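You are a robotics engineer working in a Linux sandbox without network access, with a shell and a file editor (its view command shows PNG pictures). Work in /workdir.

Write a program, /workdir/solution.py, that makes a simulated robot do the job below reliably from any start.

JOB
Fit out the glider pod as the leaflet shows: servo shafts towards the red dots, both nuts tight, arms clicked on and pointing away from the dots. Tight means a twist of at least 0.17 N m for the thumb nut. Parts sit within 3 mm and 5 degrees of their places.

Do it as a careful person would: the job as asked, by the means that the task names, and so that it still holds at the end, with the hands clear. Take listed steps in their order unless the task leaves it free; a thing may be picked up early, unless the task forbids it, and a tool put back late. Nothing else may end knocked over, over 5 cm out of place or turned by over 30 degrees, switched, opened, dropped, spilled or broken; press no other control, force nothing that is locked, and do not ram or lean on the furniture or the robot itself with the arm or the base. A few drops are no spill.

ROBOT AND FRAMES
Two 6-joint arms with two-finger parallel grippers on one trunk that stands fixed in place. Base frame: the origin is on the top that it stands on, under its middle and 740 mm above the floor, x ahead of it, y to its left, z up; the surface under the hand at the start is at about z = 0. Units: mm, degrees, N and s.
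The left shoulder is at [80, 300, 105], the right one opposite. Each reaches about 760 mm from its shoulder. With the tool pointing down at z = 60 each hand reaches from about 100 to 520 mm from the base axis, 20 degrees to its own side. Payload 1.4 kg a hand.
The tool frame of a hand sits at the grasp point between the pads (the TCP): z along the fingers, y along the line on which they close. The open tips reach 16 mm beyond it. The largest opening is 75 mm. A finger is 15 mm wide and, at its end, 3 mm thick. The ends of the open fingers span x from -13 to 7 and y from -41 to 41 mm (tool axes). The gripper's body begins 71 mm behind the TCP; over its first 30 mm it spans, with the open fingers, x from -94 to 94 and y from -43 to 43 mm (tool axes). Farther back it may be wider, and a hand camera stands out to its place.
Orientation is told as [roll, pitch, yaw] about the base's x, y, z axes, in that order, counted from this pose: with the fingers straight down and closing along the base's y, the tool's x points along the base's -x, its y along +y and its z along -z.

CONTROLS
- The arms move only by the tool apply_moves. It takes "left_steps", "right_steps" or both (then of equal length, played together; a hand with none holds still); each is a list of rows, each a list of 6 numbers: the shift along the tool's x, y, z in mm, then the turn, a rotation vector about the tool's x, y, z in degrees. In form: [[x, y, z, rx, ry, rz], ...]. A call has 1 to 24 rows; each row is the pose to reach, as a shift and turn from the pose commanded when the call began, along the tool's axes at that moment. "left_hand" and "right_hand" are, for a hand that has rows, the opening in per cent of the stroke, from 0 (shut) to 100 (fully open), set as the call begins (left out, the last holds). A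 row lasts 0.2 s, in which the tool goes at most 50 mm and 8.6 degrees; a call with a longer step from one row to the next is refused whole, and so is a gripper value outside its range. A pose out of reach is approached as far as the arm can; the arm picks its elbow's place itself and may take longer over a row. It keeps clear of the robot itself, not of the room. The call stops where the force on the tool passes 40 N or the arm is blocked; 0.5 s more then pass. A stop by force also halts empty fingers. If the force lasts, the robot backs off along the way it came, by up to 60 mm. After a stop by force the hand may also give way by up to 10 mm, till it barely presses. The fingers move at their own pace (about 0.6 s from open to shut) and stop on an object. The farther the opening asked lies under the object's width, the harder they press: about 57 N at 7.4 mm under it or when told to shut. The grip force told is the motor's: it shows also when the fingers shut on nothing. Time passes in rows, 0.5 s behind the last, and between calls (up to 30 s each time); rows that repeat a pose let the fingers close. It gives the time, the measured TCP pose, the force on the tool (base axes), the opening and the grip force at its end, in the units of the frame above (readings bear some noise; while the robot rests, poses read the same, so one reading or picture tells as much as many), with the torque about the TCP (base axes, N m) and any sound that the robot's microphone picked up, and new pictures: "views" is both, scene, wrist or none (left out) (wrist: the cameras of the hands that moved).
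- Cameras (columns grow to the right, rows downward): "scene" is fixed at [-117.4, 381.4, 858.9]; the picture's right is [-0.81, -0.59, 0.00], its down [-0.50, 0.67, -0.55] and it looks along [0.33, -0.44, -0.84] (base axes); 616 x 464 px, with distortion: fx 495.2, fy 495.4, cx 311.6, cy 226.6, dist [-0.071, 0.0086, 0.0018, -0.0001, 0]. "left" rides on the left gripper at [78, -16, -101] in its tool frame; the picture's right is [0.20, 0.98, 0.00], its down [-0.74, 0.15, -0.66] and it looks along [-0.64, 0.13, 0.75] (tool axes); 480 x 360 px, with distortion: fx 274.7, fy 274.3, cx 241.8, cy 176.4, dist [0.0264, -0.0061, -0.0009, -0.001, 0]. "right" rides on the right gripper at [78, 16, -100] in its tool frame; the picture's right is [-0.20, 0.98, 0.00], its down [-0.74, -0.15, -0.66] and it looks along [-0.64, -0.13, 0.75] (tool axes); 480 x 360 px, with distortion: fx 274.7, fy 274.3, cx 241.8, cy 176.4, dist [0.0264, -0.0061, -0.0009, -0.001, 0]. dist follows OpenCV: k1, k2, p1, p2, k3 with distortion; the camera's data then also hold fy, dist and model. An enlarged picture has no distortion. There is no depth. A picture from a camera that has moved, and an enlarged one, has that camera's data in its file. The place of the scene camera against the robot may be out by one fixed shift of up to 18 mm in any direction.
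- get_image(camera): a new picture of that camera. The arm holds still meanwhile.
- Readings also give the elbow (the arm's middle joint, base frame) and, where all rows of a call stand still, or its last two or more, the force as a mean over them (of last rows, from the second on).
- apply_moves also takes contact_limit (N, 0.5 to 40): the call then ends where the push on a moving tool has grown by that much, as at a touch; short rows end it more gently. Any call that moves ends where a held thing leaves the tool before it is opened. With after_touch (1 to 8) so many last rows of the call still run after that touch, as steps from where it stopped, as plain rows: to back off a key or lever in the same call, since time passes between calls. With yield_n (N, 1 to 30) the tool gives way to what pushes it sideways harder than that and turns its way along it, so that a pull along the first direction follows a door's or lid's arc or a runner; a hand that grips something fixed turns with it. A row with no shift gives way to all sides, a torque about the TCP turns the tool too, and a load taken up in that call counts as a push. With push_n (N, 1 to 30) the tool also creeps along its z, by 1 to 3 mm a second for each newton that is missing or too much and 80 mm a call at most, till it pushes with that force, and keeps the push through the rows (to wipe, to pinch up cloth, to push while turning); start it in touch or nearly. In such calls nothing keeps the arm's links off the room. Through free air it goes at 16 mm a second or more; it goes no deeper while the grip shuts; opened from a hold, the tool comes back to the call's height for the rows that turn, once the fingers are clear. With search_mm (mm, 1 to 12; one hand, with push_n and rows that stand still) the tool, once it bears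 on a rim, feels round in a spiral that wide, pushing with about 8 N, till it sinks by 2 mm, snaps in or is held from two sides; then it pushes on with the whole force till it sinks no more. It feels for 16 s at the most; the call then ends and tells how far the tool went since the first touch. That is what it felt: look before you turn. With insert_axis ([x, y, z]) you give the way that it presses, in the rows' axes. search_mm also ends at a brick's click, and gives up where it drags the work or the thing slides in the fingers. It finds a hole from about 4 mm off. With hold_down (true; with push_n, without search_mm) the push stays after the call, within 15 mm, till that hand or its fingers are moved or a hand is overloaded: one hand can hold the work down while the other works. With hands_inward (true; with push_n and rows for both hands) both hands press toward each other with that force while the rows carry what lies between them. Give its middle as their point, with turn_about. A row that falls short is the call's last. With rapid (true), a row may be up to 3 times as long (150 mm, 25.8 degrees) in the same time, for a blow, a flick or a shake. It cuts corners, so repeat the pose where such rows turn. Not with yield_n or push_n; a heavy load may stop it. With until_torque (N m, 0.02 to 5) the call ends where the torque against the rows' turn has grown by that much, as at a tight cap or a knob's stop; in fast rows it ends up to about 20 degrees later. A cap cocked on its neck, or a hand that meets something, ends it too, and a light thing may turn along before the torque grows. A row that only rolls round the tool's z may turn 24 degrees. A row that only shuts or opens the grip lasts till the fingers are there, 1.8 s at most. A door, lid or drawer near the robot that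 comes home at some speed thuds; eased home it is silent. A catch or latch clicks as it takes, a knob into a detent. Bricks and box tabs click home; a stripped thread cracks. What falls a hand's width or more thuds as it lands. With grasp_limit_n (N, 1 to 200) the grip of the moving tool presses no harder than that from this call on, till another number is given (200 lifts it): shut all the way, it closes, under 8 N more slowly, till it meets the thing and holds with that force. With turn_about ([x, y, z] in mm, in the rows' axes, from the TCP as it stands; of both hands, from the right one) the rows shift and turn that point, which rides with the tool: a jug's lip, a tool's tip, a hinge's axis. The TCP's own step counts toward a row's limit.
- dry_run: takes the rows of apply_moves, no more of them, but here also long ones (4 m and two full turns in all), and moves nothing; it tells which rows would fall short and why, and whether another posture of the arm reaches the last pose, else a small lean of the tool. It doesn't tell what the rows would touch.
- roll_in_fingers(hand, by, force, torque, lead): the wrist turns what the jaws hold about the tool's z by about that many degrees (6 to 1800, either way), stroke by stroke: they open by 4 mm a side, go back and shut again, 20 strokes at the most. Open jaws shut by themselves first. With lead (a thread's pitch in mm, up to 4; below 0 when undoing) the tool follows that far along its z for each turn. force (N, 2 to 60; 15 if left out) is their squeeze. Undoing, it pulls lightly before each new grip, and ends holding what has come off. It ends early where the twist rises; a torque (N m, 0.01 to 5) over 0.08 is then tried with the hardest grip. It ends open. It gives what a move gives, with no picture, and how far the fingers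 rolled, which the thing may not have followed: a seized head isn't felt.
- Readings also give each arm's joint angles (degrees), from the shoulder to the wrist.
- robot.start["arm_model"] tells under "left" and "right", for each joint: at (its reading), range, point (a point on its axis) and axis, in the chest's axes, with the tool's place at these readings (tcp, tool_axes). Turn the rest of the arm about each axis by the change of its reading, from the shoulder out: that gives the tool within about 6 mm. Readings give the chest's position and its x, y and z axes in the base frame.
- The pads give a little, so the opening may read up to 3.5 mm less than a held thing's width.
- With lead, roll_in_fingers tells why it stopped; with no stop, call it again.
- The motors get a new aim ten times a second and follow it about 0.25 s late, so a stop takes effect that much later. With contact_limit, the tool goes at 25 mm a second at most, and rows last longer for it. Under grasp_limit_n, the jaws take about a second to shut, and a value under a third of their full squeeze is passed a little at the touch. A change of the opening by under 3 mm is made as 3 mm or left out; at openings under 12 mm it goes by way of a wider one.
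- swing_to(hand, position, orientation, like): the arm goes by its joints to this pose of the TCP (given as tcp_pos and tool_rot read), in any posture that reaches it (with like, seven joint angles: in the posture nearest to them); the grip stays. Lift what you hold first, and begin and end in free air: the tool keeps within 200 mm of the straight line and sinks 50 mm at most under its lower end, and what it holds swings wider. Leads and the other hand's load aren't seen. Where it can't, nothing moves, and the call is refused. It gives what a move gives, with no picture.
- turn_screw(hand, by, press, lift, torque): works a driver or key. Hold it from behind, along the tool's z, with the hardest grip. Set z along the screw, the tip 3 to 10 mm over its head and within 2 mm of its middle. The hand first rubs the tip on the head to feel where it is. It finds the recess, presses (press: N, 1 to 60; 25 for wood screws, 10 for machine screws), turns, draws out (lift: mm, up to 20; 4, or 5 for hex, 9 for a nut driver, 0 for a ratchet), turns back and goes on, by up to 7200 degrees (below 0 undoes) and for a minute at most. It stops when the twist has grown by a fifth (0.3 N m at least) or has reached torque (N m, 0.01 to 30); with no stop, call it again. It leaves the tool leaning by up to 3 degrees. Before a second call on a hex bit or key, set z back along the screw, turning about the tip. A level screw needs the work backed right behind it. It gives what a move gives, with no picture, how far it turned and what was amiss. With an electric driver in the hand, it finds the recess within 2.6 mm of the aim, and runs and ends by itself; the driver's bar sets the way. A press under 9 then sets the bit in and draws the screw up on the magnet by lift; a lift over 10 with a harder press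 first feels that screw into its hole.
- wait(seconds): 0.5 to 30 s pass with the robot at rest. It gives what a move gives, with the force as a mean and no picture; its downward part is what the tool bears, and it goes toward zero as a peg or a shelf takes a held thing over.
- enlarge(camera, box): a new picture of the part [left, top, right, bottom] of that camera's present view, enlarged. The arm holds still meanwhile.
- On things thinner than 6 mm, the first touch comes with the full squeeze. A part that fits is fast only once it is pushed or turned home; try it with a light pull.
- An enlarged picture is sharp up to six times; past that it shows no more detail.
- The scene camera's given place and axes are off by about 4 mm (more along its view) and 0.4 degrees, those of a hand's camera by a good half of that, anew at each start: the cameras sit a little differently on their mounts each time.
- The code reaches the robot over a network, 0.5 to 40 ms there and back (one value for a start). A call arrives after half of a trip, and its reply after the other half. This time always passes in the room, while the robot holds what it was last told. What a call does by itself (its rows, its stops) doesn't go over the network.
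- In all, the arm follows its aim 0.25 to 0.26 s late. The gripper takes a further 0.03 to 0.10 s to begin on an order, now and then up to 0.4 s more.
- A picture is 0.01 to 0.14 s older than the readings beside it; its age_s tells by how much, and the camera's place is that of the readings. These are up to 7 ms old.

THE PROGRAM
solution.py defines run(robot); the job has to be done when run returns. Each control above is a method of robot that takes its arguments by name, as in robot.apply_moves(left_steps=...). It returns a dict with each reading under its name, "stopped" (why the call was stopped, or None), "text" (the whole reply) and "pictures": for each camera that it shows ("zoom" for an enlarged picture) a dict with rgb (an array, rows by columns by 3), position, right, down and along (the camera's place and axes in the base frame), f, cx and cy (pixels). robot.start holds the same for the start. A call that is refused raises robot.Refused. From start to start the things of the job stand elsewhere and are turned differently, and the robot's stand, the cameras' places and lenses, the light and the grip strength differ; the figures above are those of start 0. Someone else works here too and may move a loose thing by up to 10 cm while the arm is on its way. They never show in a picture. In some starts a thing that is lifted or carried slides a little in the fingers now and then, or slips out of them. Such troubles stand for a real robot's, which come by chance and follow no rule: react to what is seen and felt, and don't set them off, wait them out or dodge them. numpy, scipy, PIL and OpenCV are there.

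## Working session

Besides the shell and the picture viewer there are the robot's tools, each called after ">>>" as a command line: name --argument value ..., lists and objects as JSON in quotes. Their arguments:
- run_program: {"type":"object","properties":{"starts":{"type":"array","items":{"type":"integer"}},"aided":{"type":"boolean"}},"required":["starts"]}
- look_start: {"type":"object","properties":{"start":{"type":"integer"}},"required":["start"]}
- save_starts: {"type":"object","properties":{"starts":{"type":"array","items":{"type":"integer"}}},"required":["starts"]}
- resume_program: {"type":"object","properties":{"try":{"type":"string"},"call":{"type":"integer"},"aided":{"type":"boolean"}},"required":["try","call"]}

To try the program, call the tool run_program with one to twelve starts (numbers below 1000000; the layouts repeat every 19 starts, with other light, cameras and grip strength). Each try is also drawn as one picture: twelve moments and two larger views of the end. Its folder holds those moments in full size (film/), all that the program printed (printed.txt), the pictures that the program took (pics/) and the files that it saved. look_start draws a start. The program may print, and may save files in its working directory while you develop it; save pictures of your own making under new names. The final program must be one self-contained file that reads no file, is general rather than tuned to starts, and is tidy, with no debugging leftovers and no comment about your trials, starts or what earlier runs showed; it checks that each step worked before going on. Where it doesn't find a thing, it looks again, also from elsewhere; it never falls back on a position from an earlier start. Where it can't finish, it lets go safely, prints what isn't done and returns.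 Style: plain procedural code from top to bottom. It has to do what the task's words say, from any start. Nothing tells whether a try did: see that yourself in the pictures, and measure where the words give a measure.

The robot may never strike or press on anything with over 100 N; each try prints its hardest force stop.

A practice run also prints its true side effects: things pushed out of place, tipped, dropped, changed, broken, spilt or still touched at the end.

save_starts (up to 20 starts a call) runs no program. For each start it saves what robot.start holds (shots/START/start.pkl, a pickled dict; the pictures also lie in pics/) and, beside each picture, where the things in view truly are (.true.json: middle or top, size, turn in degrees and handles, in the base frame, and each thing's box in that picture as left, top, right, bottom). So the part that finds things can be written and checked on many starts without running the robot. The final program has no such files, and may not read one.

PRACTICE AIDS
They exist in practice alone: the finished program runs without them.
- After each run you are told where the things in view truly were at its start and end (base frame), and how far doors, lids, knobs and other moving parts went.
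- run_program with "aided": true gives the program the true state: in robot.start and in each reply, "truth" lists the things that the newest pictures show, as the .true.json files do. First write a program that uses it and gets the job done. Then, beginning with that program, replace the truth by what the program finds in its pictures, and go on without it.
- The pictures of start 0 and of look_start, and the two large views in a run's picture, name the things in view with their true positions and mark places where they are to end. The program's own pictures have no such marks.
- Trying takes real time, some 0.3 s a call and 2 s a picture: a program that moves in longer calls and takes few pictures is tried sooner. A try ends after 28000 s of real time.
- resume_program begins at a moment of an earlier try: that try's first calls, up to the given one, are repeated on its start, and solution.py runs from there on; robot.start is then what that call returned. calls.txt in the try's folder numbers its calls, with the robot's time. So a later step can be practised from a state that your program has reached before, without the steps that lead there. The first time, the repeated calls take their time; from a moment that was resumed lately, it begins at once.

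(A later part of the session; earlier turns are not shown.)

View /workdir/tmp/c0.png

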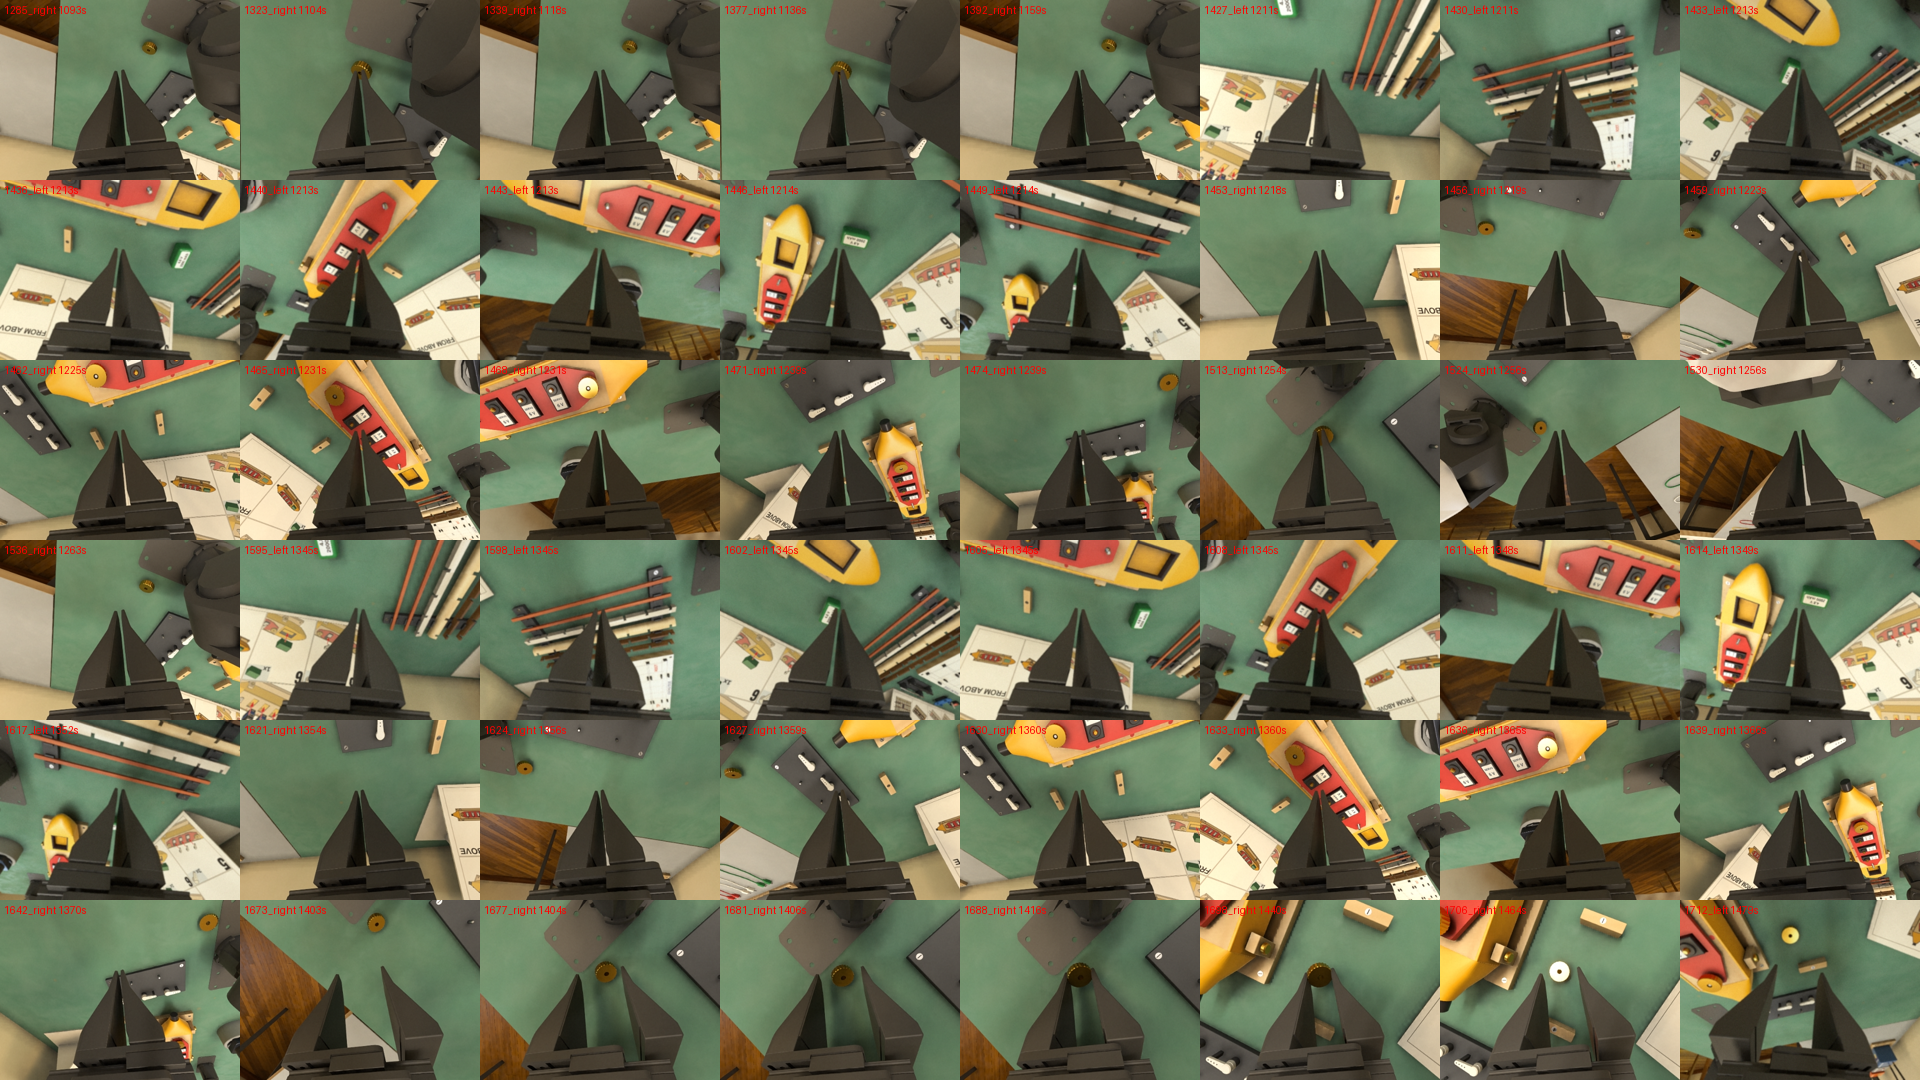

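View /workdir/tmp/c1.png

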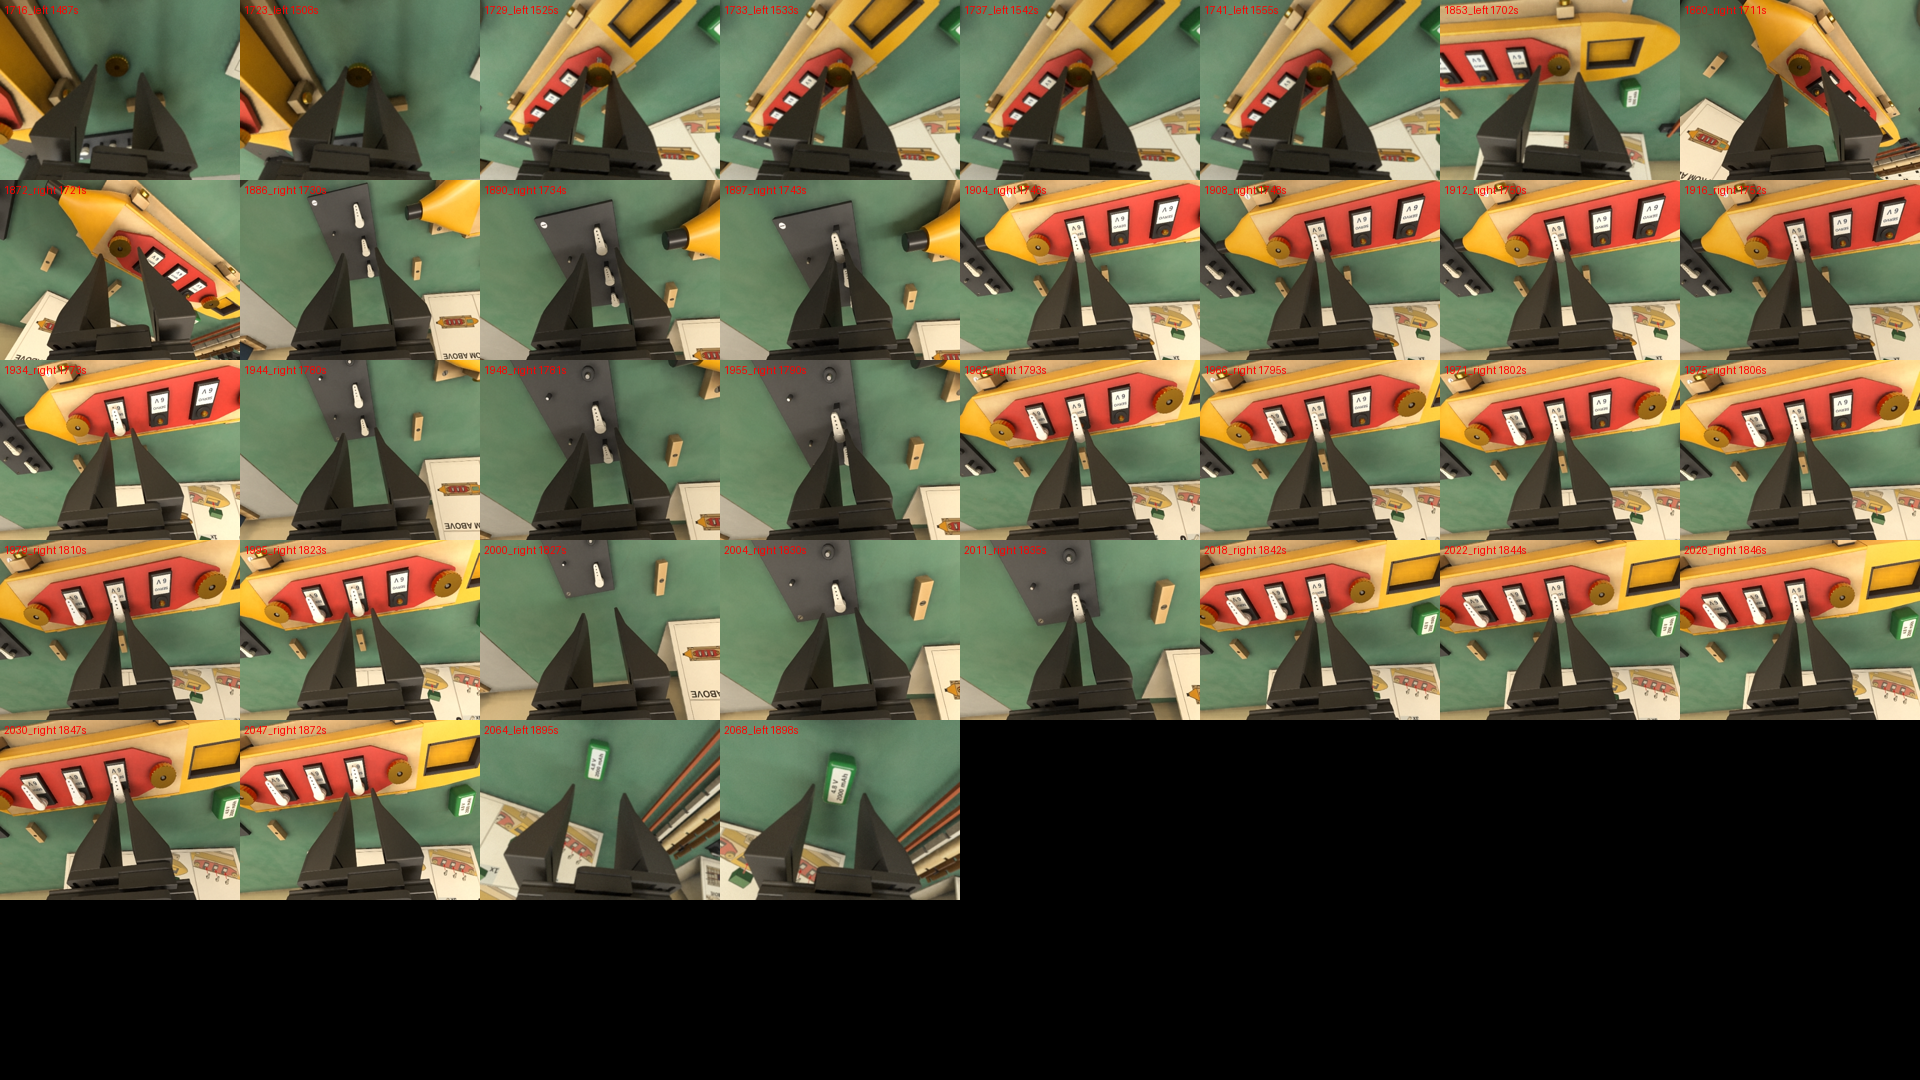

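```bash
cd /workdir && python3 - <<'E'
import glob,os
from PIL import Image, ImageDraw
fs=[f for f in glob.glob('runs/059_start302/pics/*.png') if f.endswith('_left.png') or f.endswith('_right.png')]
num=lambda f:int(os.path.basename(f).split('_')[0])
fs.sort(key=num)
print(len(fs),[num(f) for f in fs][-14:])
def sheet(l,name):
    W=Image.new('RGB',(240*8,180*((len(l)+7)//8)))
    for i,f in enumerate(l):
        im=Image.open(f).convert('RGB').resize((240,180))
        ImageDraw.Draw(im).text((4,4),os.path.basename(f)[:-4],fill=(255,0,0)); W.paste(im,(240*(i%8),180*(i//8)))
    W.save(name)
e=[f for f in fs if num(f)<=1285]
sheet(e[-56:],'tmp/c0.png')
sheet([f for f in fs if num(f)>2060],'tmp/c1.png')
E
tail -3 runs/059_start302/calls.txt
```

```text
223 [2068, 2075, 2082, 2086, 2090, 2094, 2098, 2105, 2111, 2115, 2120, 2125, 2129, 2133]
2067 1898.0 s get_image
2068 1898.0 s enlarge
2069 1902.6 s apply_moves
```

View /workdir/tmp/c0.png

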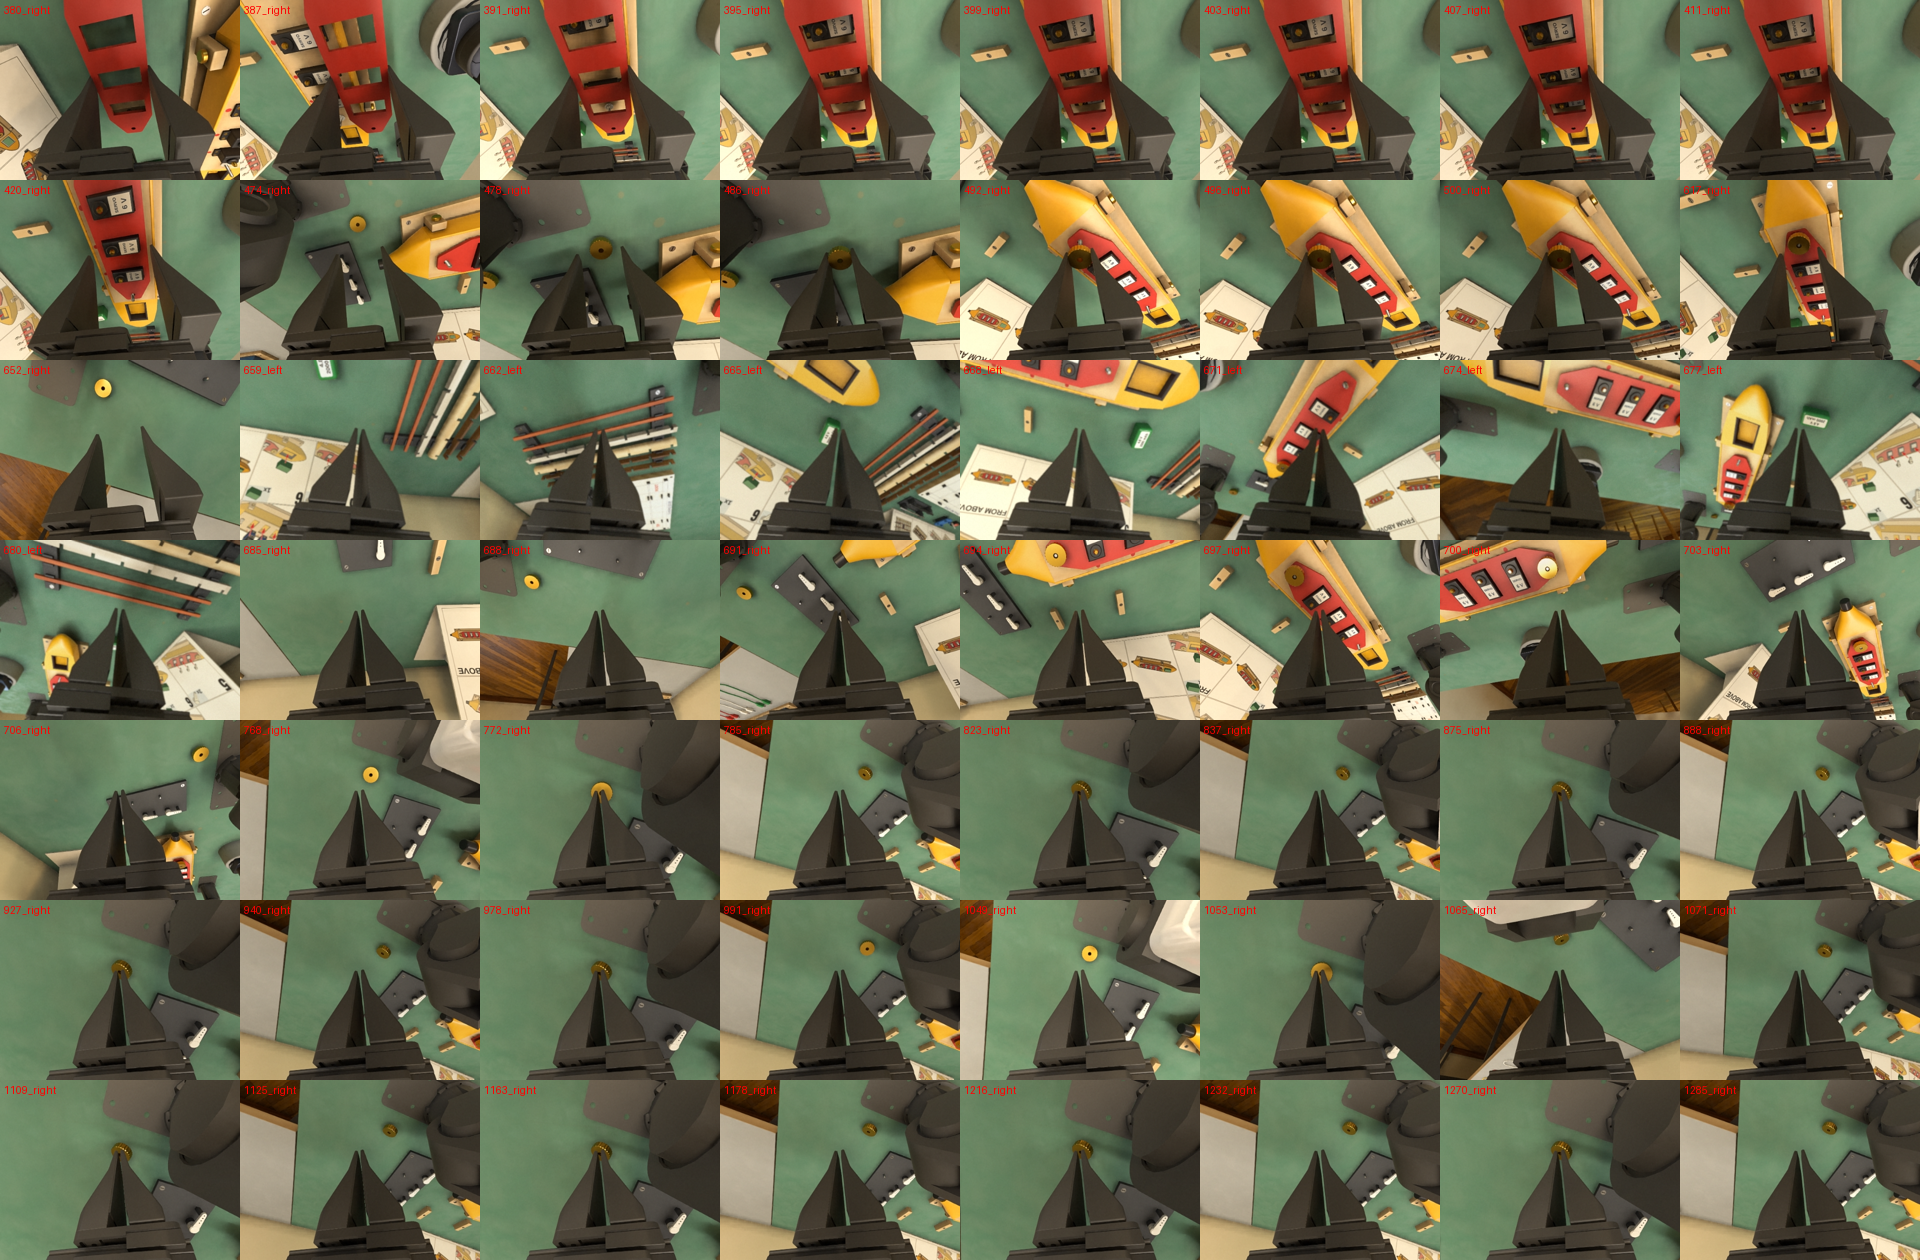

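View /workdir/tmp/c1.png

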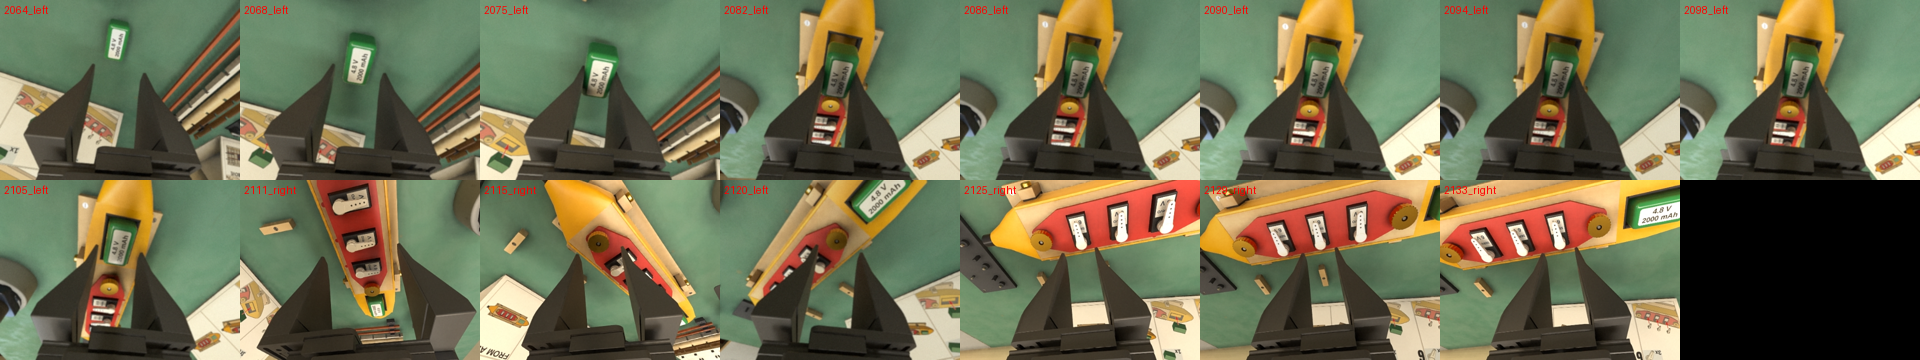

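```bash
cd /workdir && ls; ls src* -d; cat build.sh; grep -n "^def " solution.py | cut -c1-130
```

```text
__pycache__
build.sh
dev.sh
pics
runs
shots
solution.py
src
src_020
src_022
src_025
src_032
src_034
src_038
src_047
src_048
src_050
start0
tmp
src
src_020
src_022
src_025
src_032
src_034
src_038
src_047
src_048
src_050
#!/bin/bash
# build.sh [extra dev files]: concatenates the sources into solution.py
cd /workdir
cat src/[a-h]_*.py "$@" > solution.py && python -m py_compile solution.py && wc -l solution.py
19:def shifted(x=0.0, y=0.0, z=0.0, rx=0.0, ry=0.0, rz=0.0):
27:def as_step(pose):
32:def turned_about(point, turn):
38:def carried(pose, points):
42:def yaw_of(pose):
46:def tilt_of(pose):
50:def levelled(pose):
54:def raised(pose, height):
58:def apart(one, other):
63:def wrapped(angle):
77:def new_hand(start, name):
96:def take_readings(hand, reply):
106:def stated_camera(picture):
112:def chain(hand, joints):
122:def arm_error(posture, errors):
134:def true_pose(hand, posture, read):
138:def true_tool(hand):
142:def bearing(hand, point):
147:def solve(hand, pose, margin=3.0):
167:def calibrate(hand):
193:def edge(start, end, height, colour, foot=None, gap=3.0):
203:def polygon(corners, height, colour, foot=None, gap=3.0):
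207:def box_corners(x, y, half_x, half_y):
211:def circle(x, y, radius, height, colour, foot=None, count=12, arc=(0, 360)):
217:def ridge(corners, inward, colour, gap=2.0):
228:def solid(xs, ys, zs):
233:def solids_at(kind, pose):
237:def finger_outline(width):
246:def finger_sections(width, side):
253:def pod_outline():
261:def servo_outline():
271:def frame_outline():
278:def nut_outline(rim=YELLOW):
282:def arm_outline():
288:def battery_outline():
316:def pixels(view, points):
328:def with_yellowness(rgb):
333:def new_view(picture, camera):
340:def in_sight(view, uv, border=3):
350:def shows(view, point):
355:def covered_by_hand(view, tool, width):
368:def behind(points, eye, solids):
380:def edge_places(view, outline, pose):
395:def visible_part(view, outline, pose, solids):
402:def find_edges(view, uv, across, colours, reach):
424:def fit(views, outline, guess, spread, reach, solids=(), pivot=np.eye(4)):
464:def on_plane(view, uv, height):
472:def whiteness(rgb):
476:def redness(rgb):
480:def brassiness(rgb):
484:def patches(view, measure, levels, height, size):
512:def spot(view, kind, floor=0, spread=(4, 4, 3, 0.7, 0.7, 8)):
526:def prism(corners, low, high):
530:def ring(x, radius, count=16):
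534:def band(corners, low, high):
559:def table_colour(rgb):
564:def colour_masks(view, kind):
577:def at_rest(kind, turn):
583:def silhouette(view, pose, pieces):
591:def painted(view, pose, pieces, votes):
597:def bare_round(view, kind, pose):
605:def likeness(ballots, kind, pose):
616:def ballots_for(views, kind):
620:def climb(ballots, kind, pose, ways, strides):
635:def aligned(ballot, kind, pose):
640:def lie_at(views, kind, point):
657:def blobs(view, kind):
685:def cells_of(points):
689:def on_map(grid, points):
694:def footprint(pose, half):
700:def widened(grid, margin):
704:def solids_of(things):
708:def hand_points(width, held=None):
717:def clearances(job, points, apart_from=None):
726:def clearance(job, points, apart_from=None):
730:def act(job, hand, rows, opening=None, **options):
741:def stand(job, hand, rows, opening=None, **options):
745:def trace(job, hand, corners, pace, opening=None, **options):
759:def glide(job, hand, target, pace=12, **options):
764:def rise(job, hand, height, pace=6):
769:def push(job, hand, force, **options):
774:def ease_off(job, hand):
783:def follow(job, hand, path, opening=None, pace=48, **options):
788:def passable(job, hand, path):
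795:def lifted(hand, pose, height=CLEAR_HEIGHT):
810:def posed(hand, joints):
815:def between(hand, start, end):
824:def route(job, hand, end):
846:def terrain(job):
854:def tracks(hand, heights, start, end):
867:def low_route(job, hand, end):
883:def travel(job, hand, end, opening=None):
896:def station(hand, inward, radius, height, roll):
902:def park(job, hand):
908:def park_other(job, hand):
918:def look(job, hand, point=None, half=40):
935:def find_mount(job, hand):
949:def survey(job, hand, turned=0):
962:def new_thing(kind, pose, state, lie=None):
967:def forget(job, thing):
971:def landmarks(job):
984:def note_sighting(job, view, pod_seen):
990:def refresh(views):
996:def relocate(job, views, reach=3.0):
1011:def pods_in(views):
1021:def find_pod(job, views):
1034:def measure_arm(job, hand):
1062:def set_heights(job, heights):
1067:def strike_off(job, thing):
1075:def map_table(job, views):
1102:def behind_pod(job, points, eye):
1106:def settled(job, view, kind, pose):
1119:def spot_anywhere(job, view, kind):
1127:def note(job, view, kind, fits, leeway=0.14):
1144:def notice(job, views, kinds=tuple(SURE), leeway=0.14):
1151:def circle_round(job, hand, point, height, opening):
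1164:def examine(job, hand, kind, point, views):
1179:def search(job, hand, kind, views):
1195:def look_around(job, hand, thing):
1205:def take_stock(job):
1247:def goals(pod):
1254:def grips_for(kind, spare):
1265:def tumbled_grips(kind, lie, spare):
1280:def touches(thing):
1289:def reaches(hand, tool, lift, margin):
1293:def allowed(job, hand, tool, grip):
1305:def unseen(job, kind, pose, eye):
1310:def pick_cost(job, hand, thing, pose, grip, margin=2.5, most=np.inf):
1326:def fitting_pose(job, hand, thing, goal, grip, margin=2.5):
1338:def free_places(job, thing, middle):
1350:def failures(job, hand, tool):
1355:def ranked(job, thing, pose, grips, most=np.inf):
1362:def put_downs(job, thing, holds, turn, places):
1373:def plan_turn(job, thing, spare):
1393:def steep(thing, grip):
1398:def plan_carry(job, thing, goal, spare):
1420:def plan_drag(job, thing):
1435:def plan(job, thing, goal):
1448:def middle_of(thing):
1452:def find_tumbled(view, thing):
1463:def find_again(job, hand, thing):
1487:def find_held(hand, views):
1510:def holding(hand, grip):
1514:def hover(job, hand, tool, grip):
1521:def come_near(job, hand, tool, grip):
1529:def grasp(job, hand, tool, grip):
1547:def approach(job, way):
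1563:def drag(job, way):
1577:def lift_off(job, hand, tool, grip):
1591:def pick(job, way):
1607:def let_go(job, hand, grip):
1619:def swing_down(job, hand):
1631:def put_down(job, way, pose):
1662:def line_up(job, hand, pose):
1680:def height_over(way):
1684:def snapped(job):
1690:def enter(job, way):
1711:def click_on(job, way):
1724:def roll_range(hand, tool):
1735:def roll_of(hand, tool):
1739:def roll_to(job, hand, tool, angle, **options):
1747:def twist(job, hand, turn):
1752:def screw_down(job, way):
1776:def in_place(job, hand, thing, goal):
1794:def tighten_again(job, way):
1809:def install(job, way):
1822:def choose(job, kind, goal):
1841:def empty_hand(job, way):
1859:def fit_part(job, kind, goal):
1881:def fit_out(job):
1898:def new_job(robot):
1905:def run(robot):
```

```bash
cd /workdir && ls runs/059_start302/pics | sort -n | awk -F_ '$1>=610 && $1<=830' | grep png | tr '\n' ' '; python3 - <<'E'
import glob,os
from PIL import Image, ImageDraw
num=lambda f:int(os.path.basename(f).split('_')[0])
fs=sorted([f for f in glob.glob('runs/059_start302/pics/*_zoom.png') if 640<=num(f)<=1700],key=num)
print([num(f) for f in fs])
W=Image.new('RGB',(320*6,240*((len(fs)+5)//6)))
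for i,f in enumerate(fs):
    im=Image.open(f).convert('RGB'); im.thumbnail((320,240))
    ImageDraw.Draw(im).text((4,4),os.path.basename(f)[:-4],fill=(255,0,0)); W.paste(im,(320*(i%6),240*(i//6)))
W.save('tmp/c0.png')
E
```

```text
617_right.png 618_zoom.png 652_right.png 653_zoom.png 659_left.png 662_left.png 665_left.png 668_left.png 671_left.png 674_left.png 677_left.png 680_left.png 685_right.png 688_right.png 691_right.png 694_right.png 697_right.png 700_right.png 703_right.png 706_right.png 768_right.png 769_zoom.png 772_right.png 773_zoom.png 785_right.png 786_zoom.png 823_right.png 824_zoom.png [653, 769, 773, 786, 824, 838, 876, 889, 928, 941, 979, 992, 1050, 1054, 1066, 1072, 1110, 1126, 1164, 1179, 1217, 1233, 1271, 1286, 1324, 1340, 1378, 1393, 1514, 1525, 1531, 1537, 1674, 1678, 1682, 1689, 1699]
```

View /workdir/tmp/c0.png

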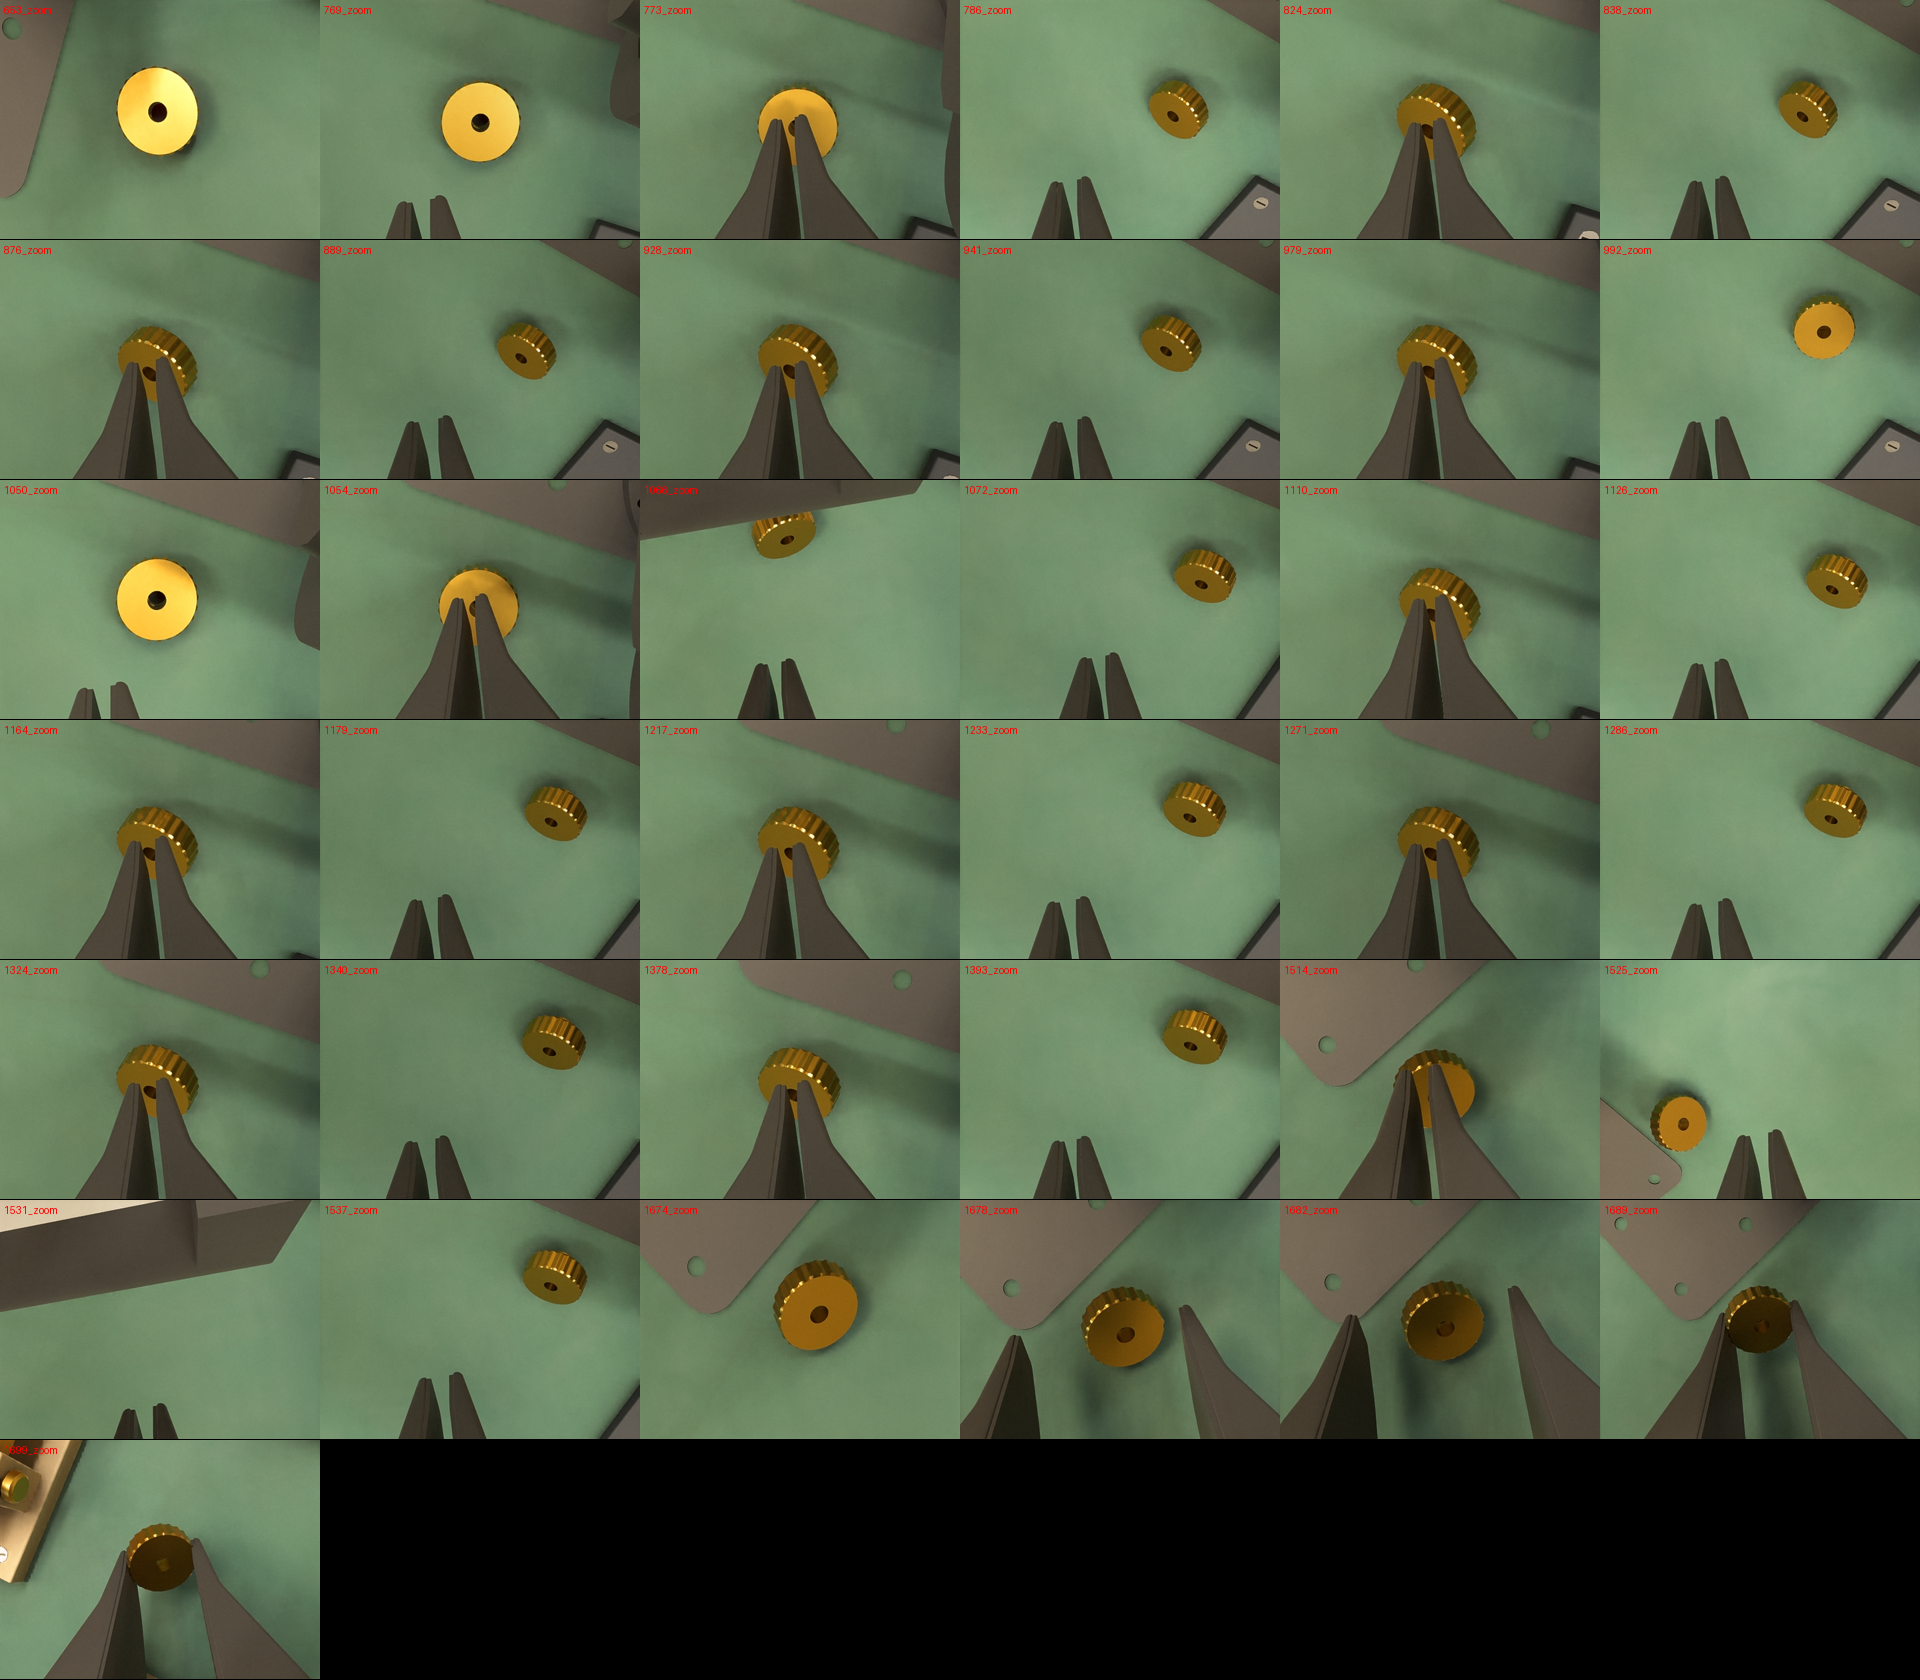

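```bash
cd /workdir && sed -n 1,192p solution.py
```

```text
"""Fits out the glider pod: servos, clamp frame, thumb nuts, servo arms and battery.

Poses are 4 x 4 matrices in the base frame (mm). A hand has a read pose, which the motors report,
and a true pose, which is worked out from what its camera sees of the pod.
"""
from types import SimpleNamespace

import cv2
import numpy as np
from scipy.ndimage import maximum_filter1d
from scipy.optimize import least_squares
from scipy.spatial.transform import Rotation

inv, norm = np.linalg.inv, np.linalg.norm


# ---------------------------------------------------------------- poses

def shifted(x=0.0, y=0.0, z=0.0, rx=0.0, ry=0.0, rz=0.0):
    """The pose of a shift and a rotation vector in degrees."""
    pose = np.eye(4)
    pose[:3, :3] = cv2.Rodrigues(np.radians([rx, ry, rz]))[0]
    pose[:3, 3] = x, y, z
    return pose


def as_step(pose):
    """The six numbers that shifted() turns into this pose."""
    return np.r_[pose[:3, 3], Rotation.from_matrix(pose[:3, :3]).as_rotvec(degrees=True)]


def turned_about(point, turn):
    pose = shifted(0, 0, 0, *turn)
    pose[:3, 3] = point - pose[:3, :3] @ point
    return pose


def carried(pose, points):
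    return np.asarray(points, float) @ pose[:3, :3].T + pose[:3, 3]


def yaw_of(pose):
    return np.degrees(np.arctan2(pose[1, 0], pose[0, 0]))


def tilt_of(pose):
    return np.degrees(np.arccos(min(1.0, abs(pose[2, 2]))))


def levelled(pose):
    return shifted(*pose[:3, 3], rz=yaw_of(pose))


def raised(pose, height):
    return shifted(z=height) @ pose


def apart(one, other):
    """The level distance between two poses."""
    return norm(one[:2, 3] - other[:2, 3])


def wrapped(angle):
    return (angle + 180) % 360 - 180


DOWN = shifted(ry=180)   # the tool with its fingers down and its camera looking along +x


# ---------------------------------------------------------------- the arms' kinematics

CAMERA_PLACE = {"left": (78.3, -15.8, -100.7), "right": (78.3, 15.8, -100.7)}
# Spread of the errors: six joint offsets, four joints' sag, the base's shift and tilt, the camera's seat.
ERROR_SPREAD = np.r_[3, 1.5, 1.5, 2, 2, 2.5, 0.2, 0.3, 1.0, 1.0, 16, 16, 4, 0.8, 0.8, 1.5, 0.7, 1.0, [0.3] * 3]


def new_hand(start, name):
    model = start["arm_model"][name]
    real = [i for i, axis in enumerate(model["axis"]) if any(axis)]
    chest = np.array(start["chest position"])
    axes = np.array(model["axis"])[real]
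    tool = np.eye(4)
    tool[:3, :3] = Rotation.from_matrix(np.array(model["tool_axes"]).T).as_matrix()
    tool[:3, 3] = chest + model["tcp"]
    hand = SimpleNamespace(
        name=name, side=1 if name == "left" else -1, real=real, tool_at=tool,
        at=np.array(model["at"])[real], limits=np.array(model["range"])[real],
        points=np.array(model["point"])[real] + chest, axes=axes / norm(axes, axis=1)[:, None],
        errors=np.zeros(len(ERROR_SPREAD)), sightings=[], patch=np.eye(4), held=None)
    take_readings(hand, start)
    hand.mount = inv(hand.read) @ stated_camera(start["pictures"][name])
    hand.mount[:3, 3] = CAMERA_PLACE[name]
    return hand


def take_readings(hand, reply):
    hand.read = shifted(*reply[hand.name + "_tcp_pos"])
    hand.read[:3, :3] = Rotation.from_euler("xyz", reply[hand.name + "_tool_rot"], degrees=True).as_matrix()
    hand.read = hand.read @ DOWN
    hand.joints = np.array(reply[hand.name + "_joint angles"])[hand.real]
    hand.width = reply[hand.name + "_gripper_width"]
    if hand.held:
        hand.held.pose = true_tool(hand) @ hand.held.in_hand


def stated_camera(picture):
    pose = shifted(*picture["position"])
    pose[:3, :3] = Rotation.from_matrix(np.c_[picture["right"], picture["down"], picture["along"]]).as_matrix()
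    return pose


def chain(hand, joints):
    """The tool's pose at these joint angles, and a point on each joint's axis and its direction."""
    pose, points, axes = np.eye(4), [], []
    for point, axis, angle in zip(hand.points, hand.axes, joints - hand.at):
        points.append(pose[:3, :3] @ point + pose[:3, 3])
        axes.append(pose[:3, :3] @ axis)
        pose = pose @ turned_about(point, axis * angle)
    return pose @ hand.tool_at, np.array(points), np.array(axes)


def arm_error(posture, errors):
    """What takes a read pose to the true one in this posture, as chain() gives it."""
    tool, points, axes = posture
    weight_at = carried(tool, (-35, 0, -120))
    loads = np.cross(weight_at - points, (0, 0, -0.012))
    angles = errors[:6] + np.r_[0, errors[6:10], 0] * (loads * axes).sum(1)
    pose = shifted(*errors[10:13]) @ turned_about(points[0], (*errors[13:15], 0))
    for point, axis, angle in zip(points, axes, angles):
        pose = pose @ turned_about(point, axis * angle)
    return pose


def true_pose(hand, posture, read):
    return hand.patch @ arm_error(posture, hand.errors) @ read @ shifted(*hand.errors[15:])


def true_tool(hand):
    return true_pose(hand, chain(hand, hand.joints), hand.read)


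def bearing(hand, point):
    """The direction from the arm's base to a point, in degrees."""
    return np.degrees(np.arctan2(point[1] - hand.points[0, 1], point[0] - hand.points[0, 0]))


def solve(hand, pose, margin=3.0):
    """The joint angles that bring the true tool to this pose, or None where they come within the margin of a limit."""
    azimuth = bearing(hand, carried(pose, (-44, 0, 0)))
    roll = wrapped(yaw_of(pose @ DOWN) - azimuth)
    if abs(roll) > 150:
        return None
    joints = np.array([azimuth * hand.axes[0, 2], 25, 85, 60, 90, roll * hand.axes[5, 2]])
    for _ in range(10):
        tool, points, axes = posture = chain(hand, joints)
        now = true_pose(hand, posture, tool)
        miss = np.r_[pose[:3, 3] - now[:3, 3], np.degrees(cv2.Rodrigues(pose[:3, :3] @ now[:3, :3].T)[0][:, 0])]
        if abs(miss).max() < 0.1:
            inside = (joints > hand.limits[:, 0] + margin) & (joints < hand.limits[:, 1] - margin)
            return joints if inside.all() and 30 < joints[2] < 150 and 25 < joints[4] < 155 else None
        slopes = np.r_[np.radians(np.cross(axes, now[:3, 3] - points)).T, axes.T]
        step = np.linalg.lstsq(slopes, miss, rcond=None)[0]
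        joints = joints + step * min(1, 30 / abs(step).max())
    return None


def calibrate(hand):
    """Fits the arm's errors to all places where its camera was found to be."""
    def misses(errors):
        rows = [errors / ERROR_SPREAD]
        for posture, read, seen in hand.sightings:
            miss = as_step(inv(seen) @ arm_error(posture, errors) @ read @ shifted(*errors[15:]))
            rows.append(miss / (0.5, 0.5, 0.5, 0.2, 0.2, 0.15))
        return np.concatenate(rows)
    hand.errors = least_squares(misses, hand.errors, loss="soft_l1", f_scale=2.0, max_nfev=8).x
    hand.patch = np.eye(4)


# ---------------------------------------------------------------- the things' outlines
# An outline is a list of edge points: place, direction along and inward, the height of the edge where its
# wall faces the camera, and the mix of red, green, blue and yellowness that rises from the outside to the inside.
# A solid is a box: its pose and its half sizes.

BRIGHT, DARK, ANY = np.array([1, 1, 1, 0]) / 3, np.array([-1, -1, -1, 0]) / 3, np.zeros(4)
RED, BLUE, BRASS = np.array([0.8, -0.8, 0, 0]), np.array([-0.25, -0.25, 0.8, 0]), np.array([0.7, 0, -0.7, 0])
YELLOW = np.array([0, 0, 0, 1])
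DECK = 56.2
POCKETS = (-45, 0, 45)
STUDS = (-90, 90)
BAY = 152
```

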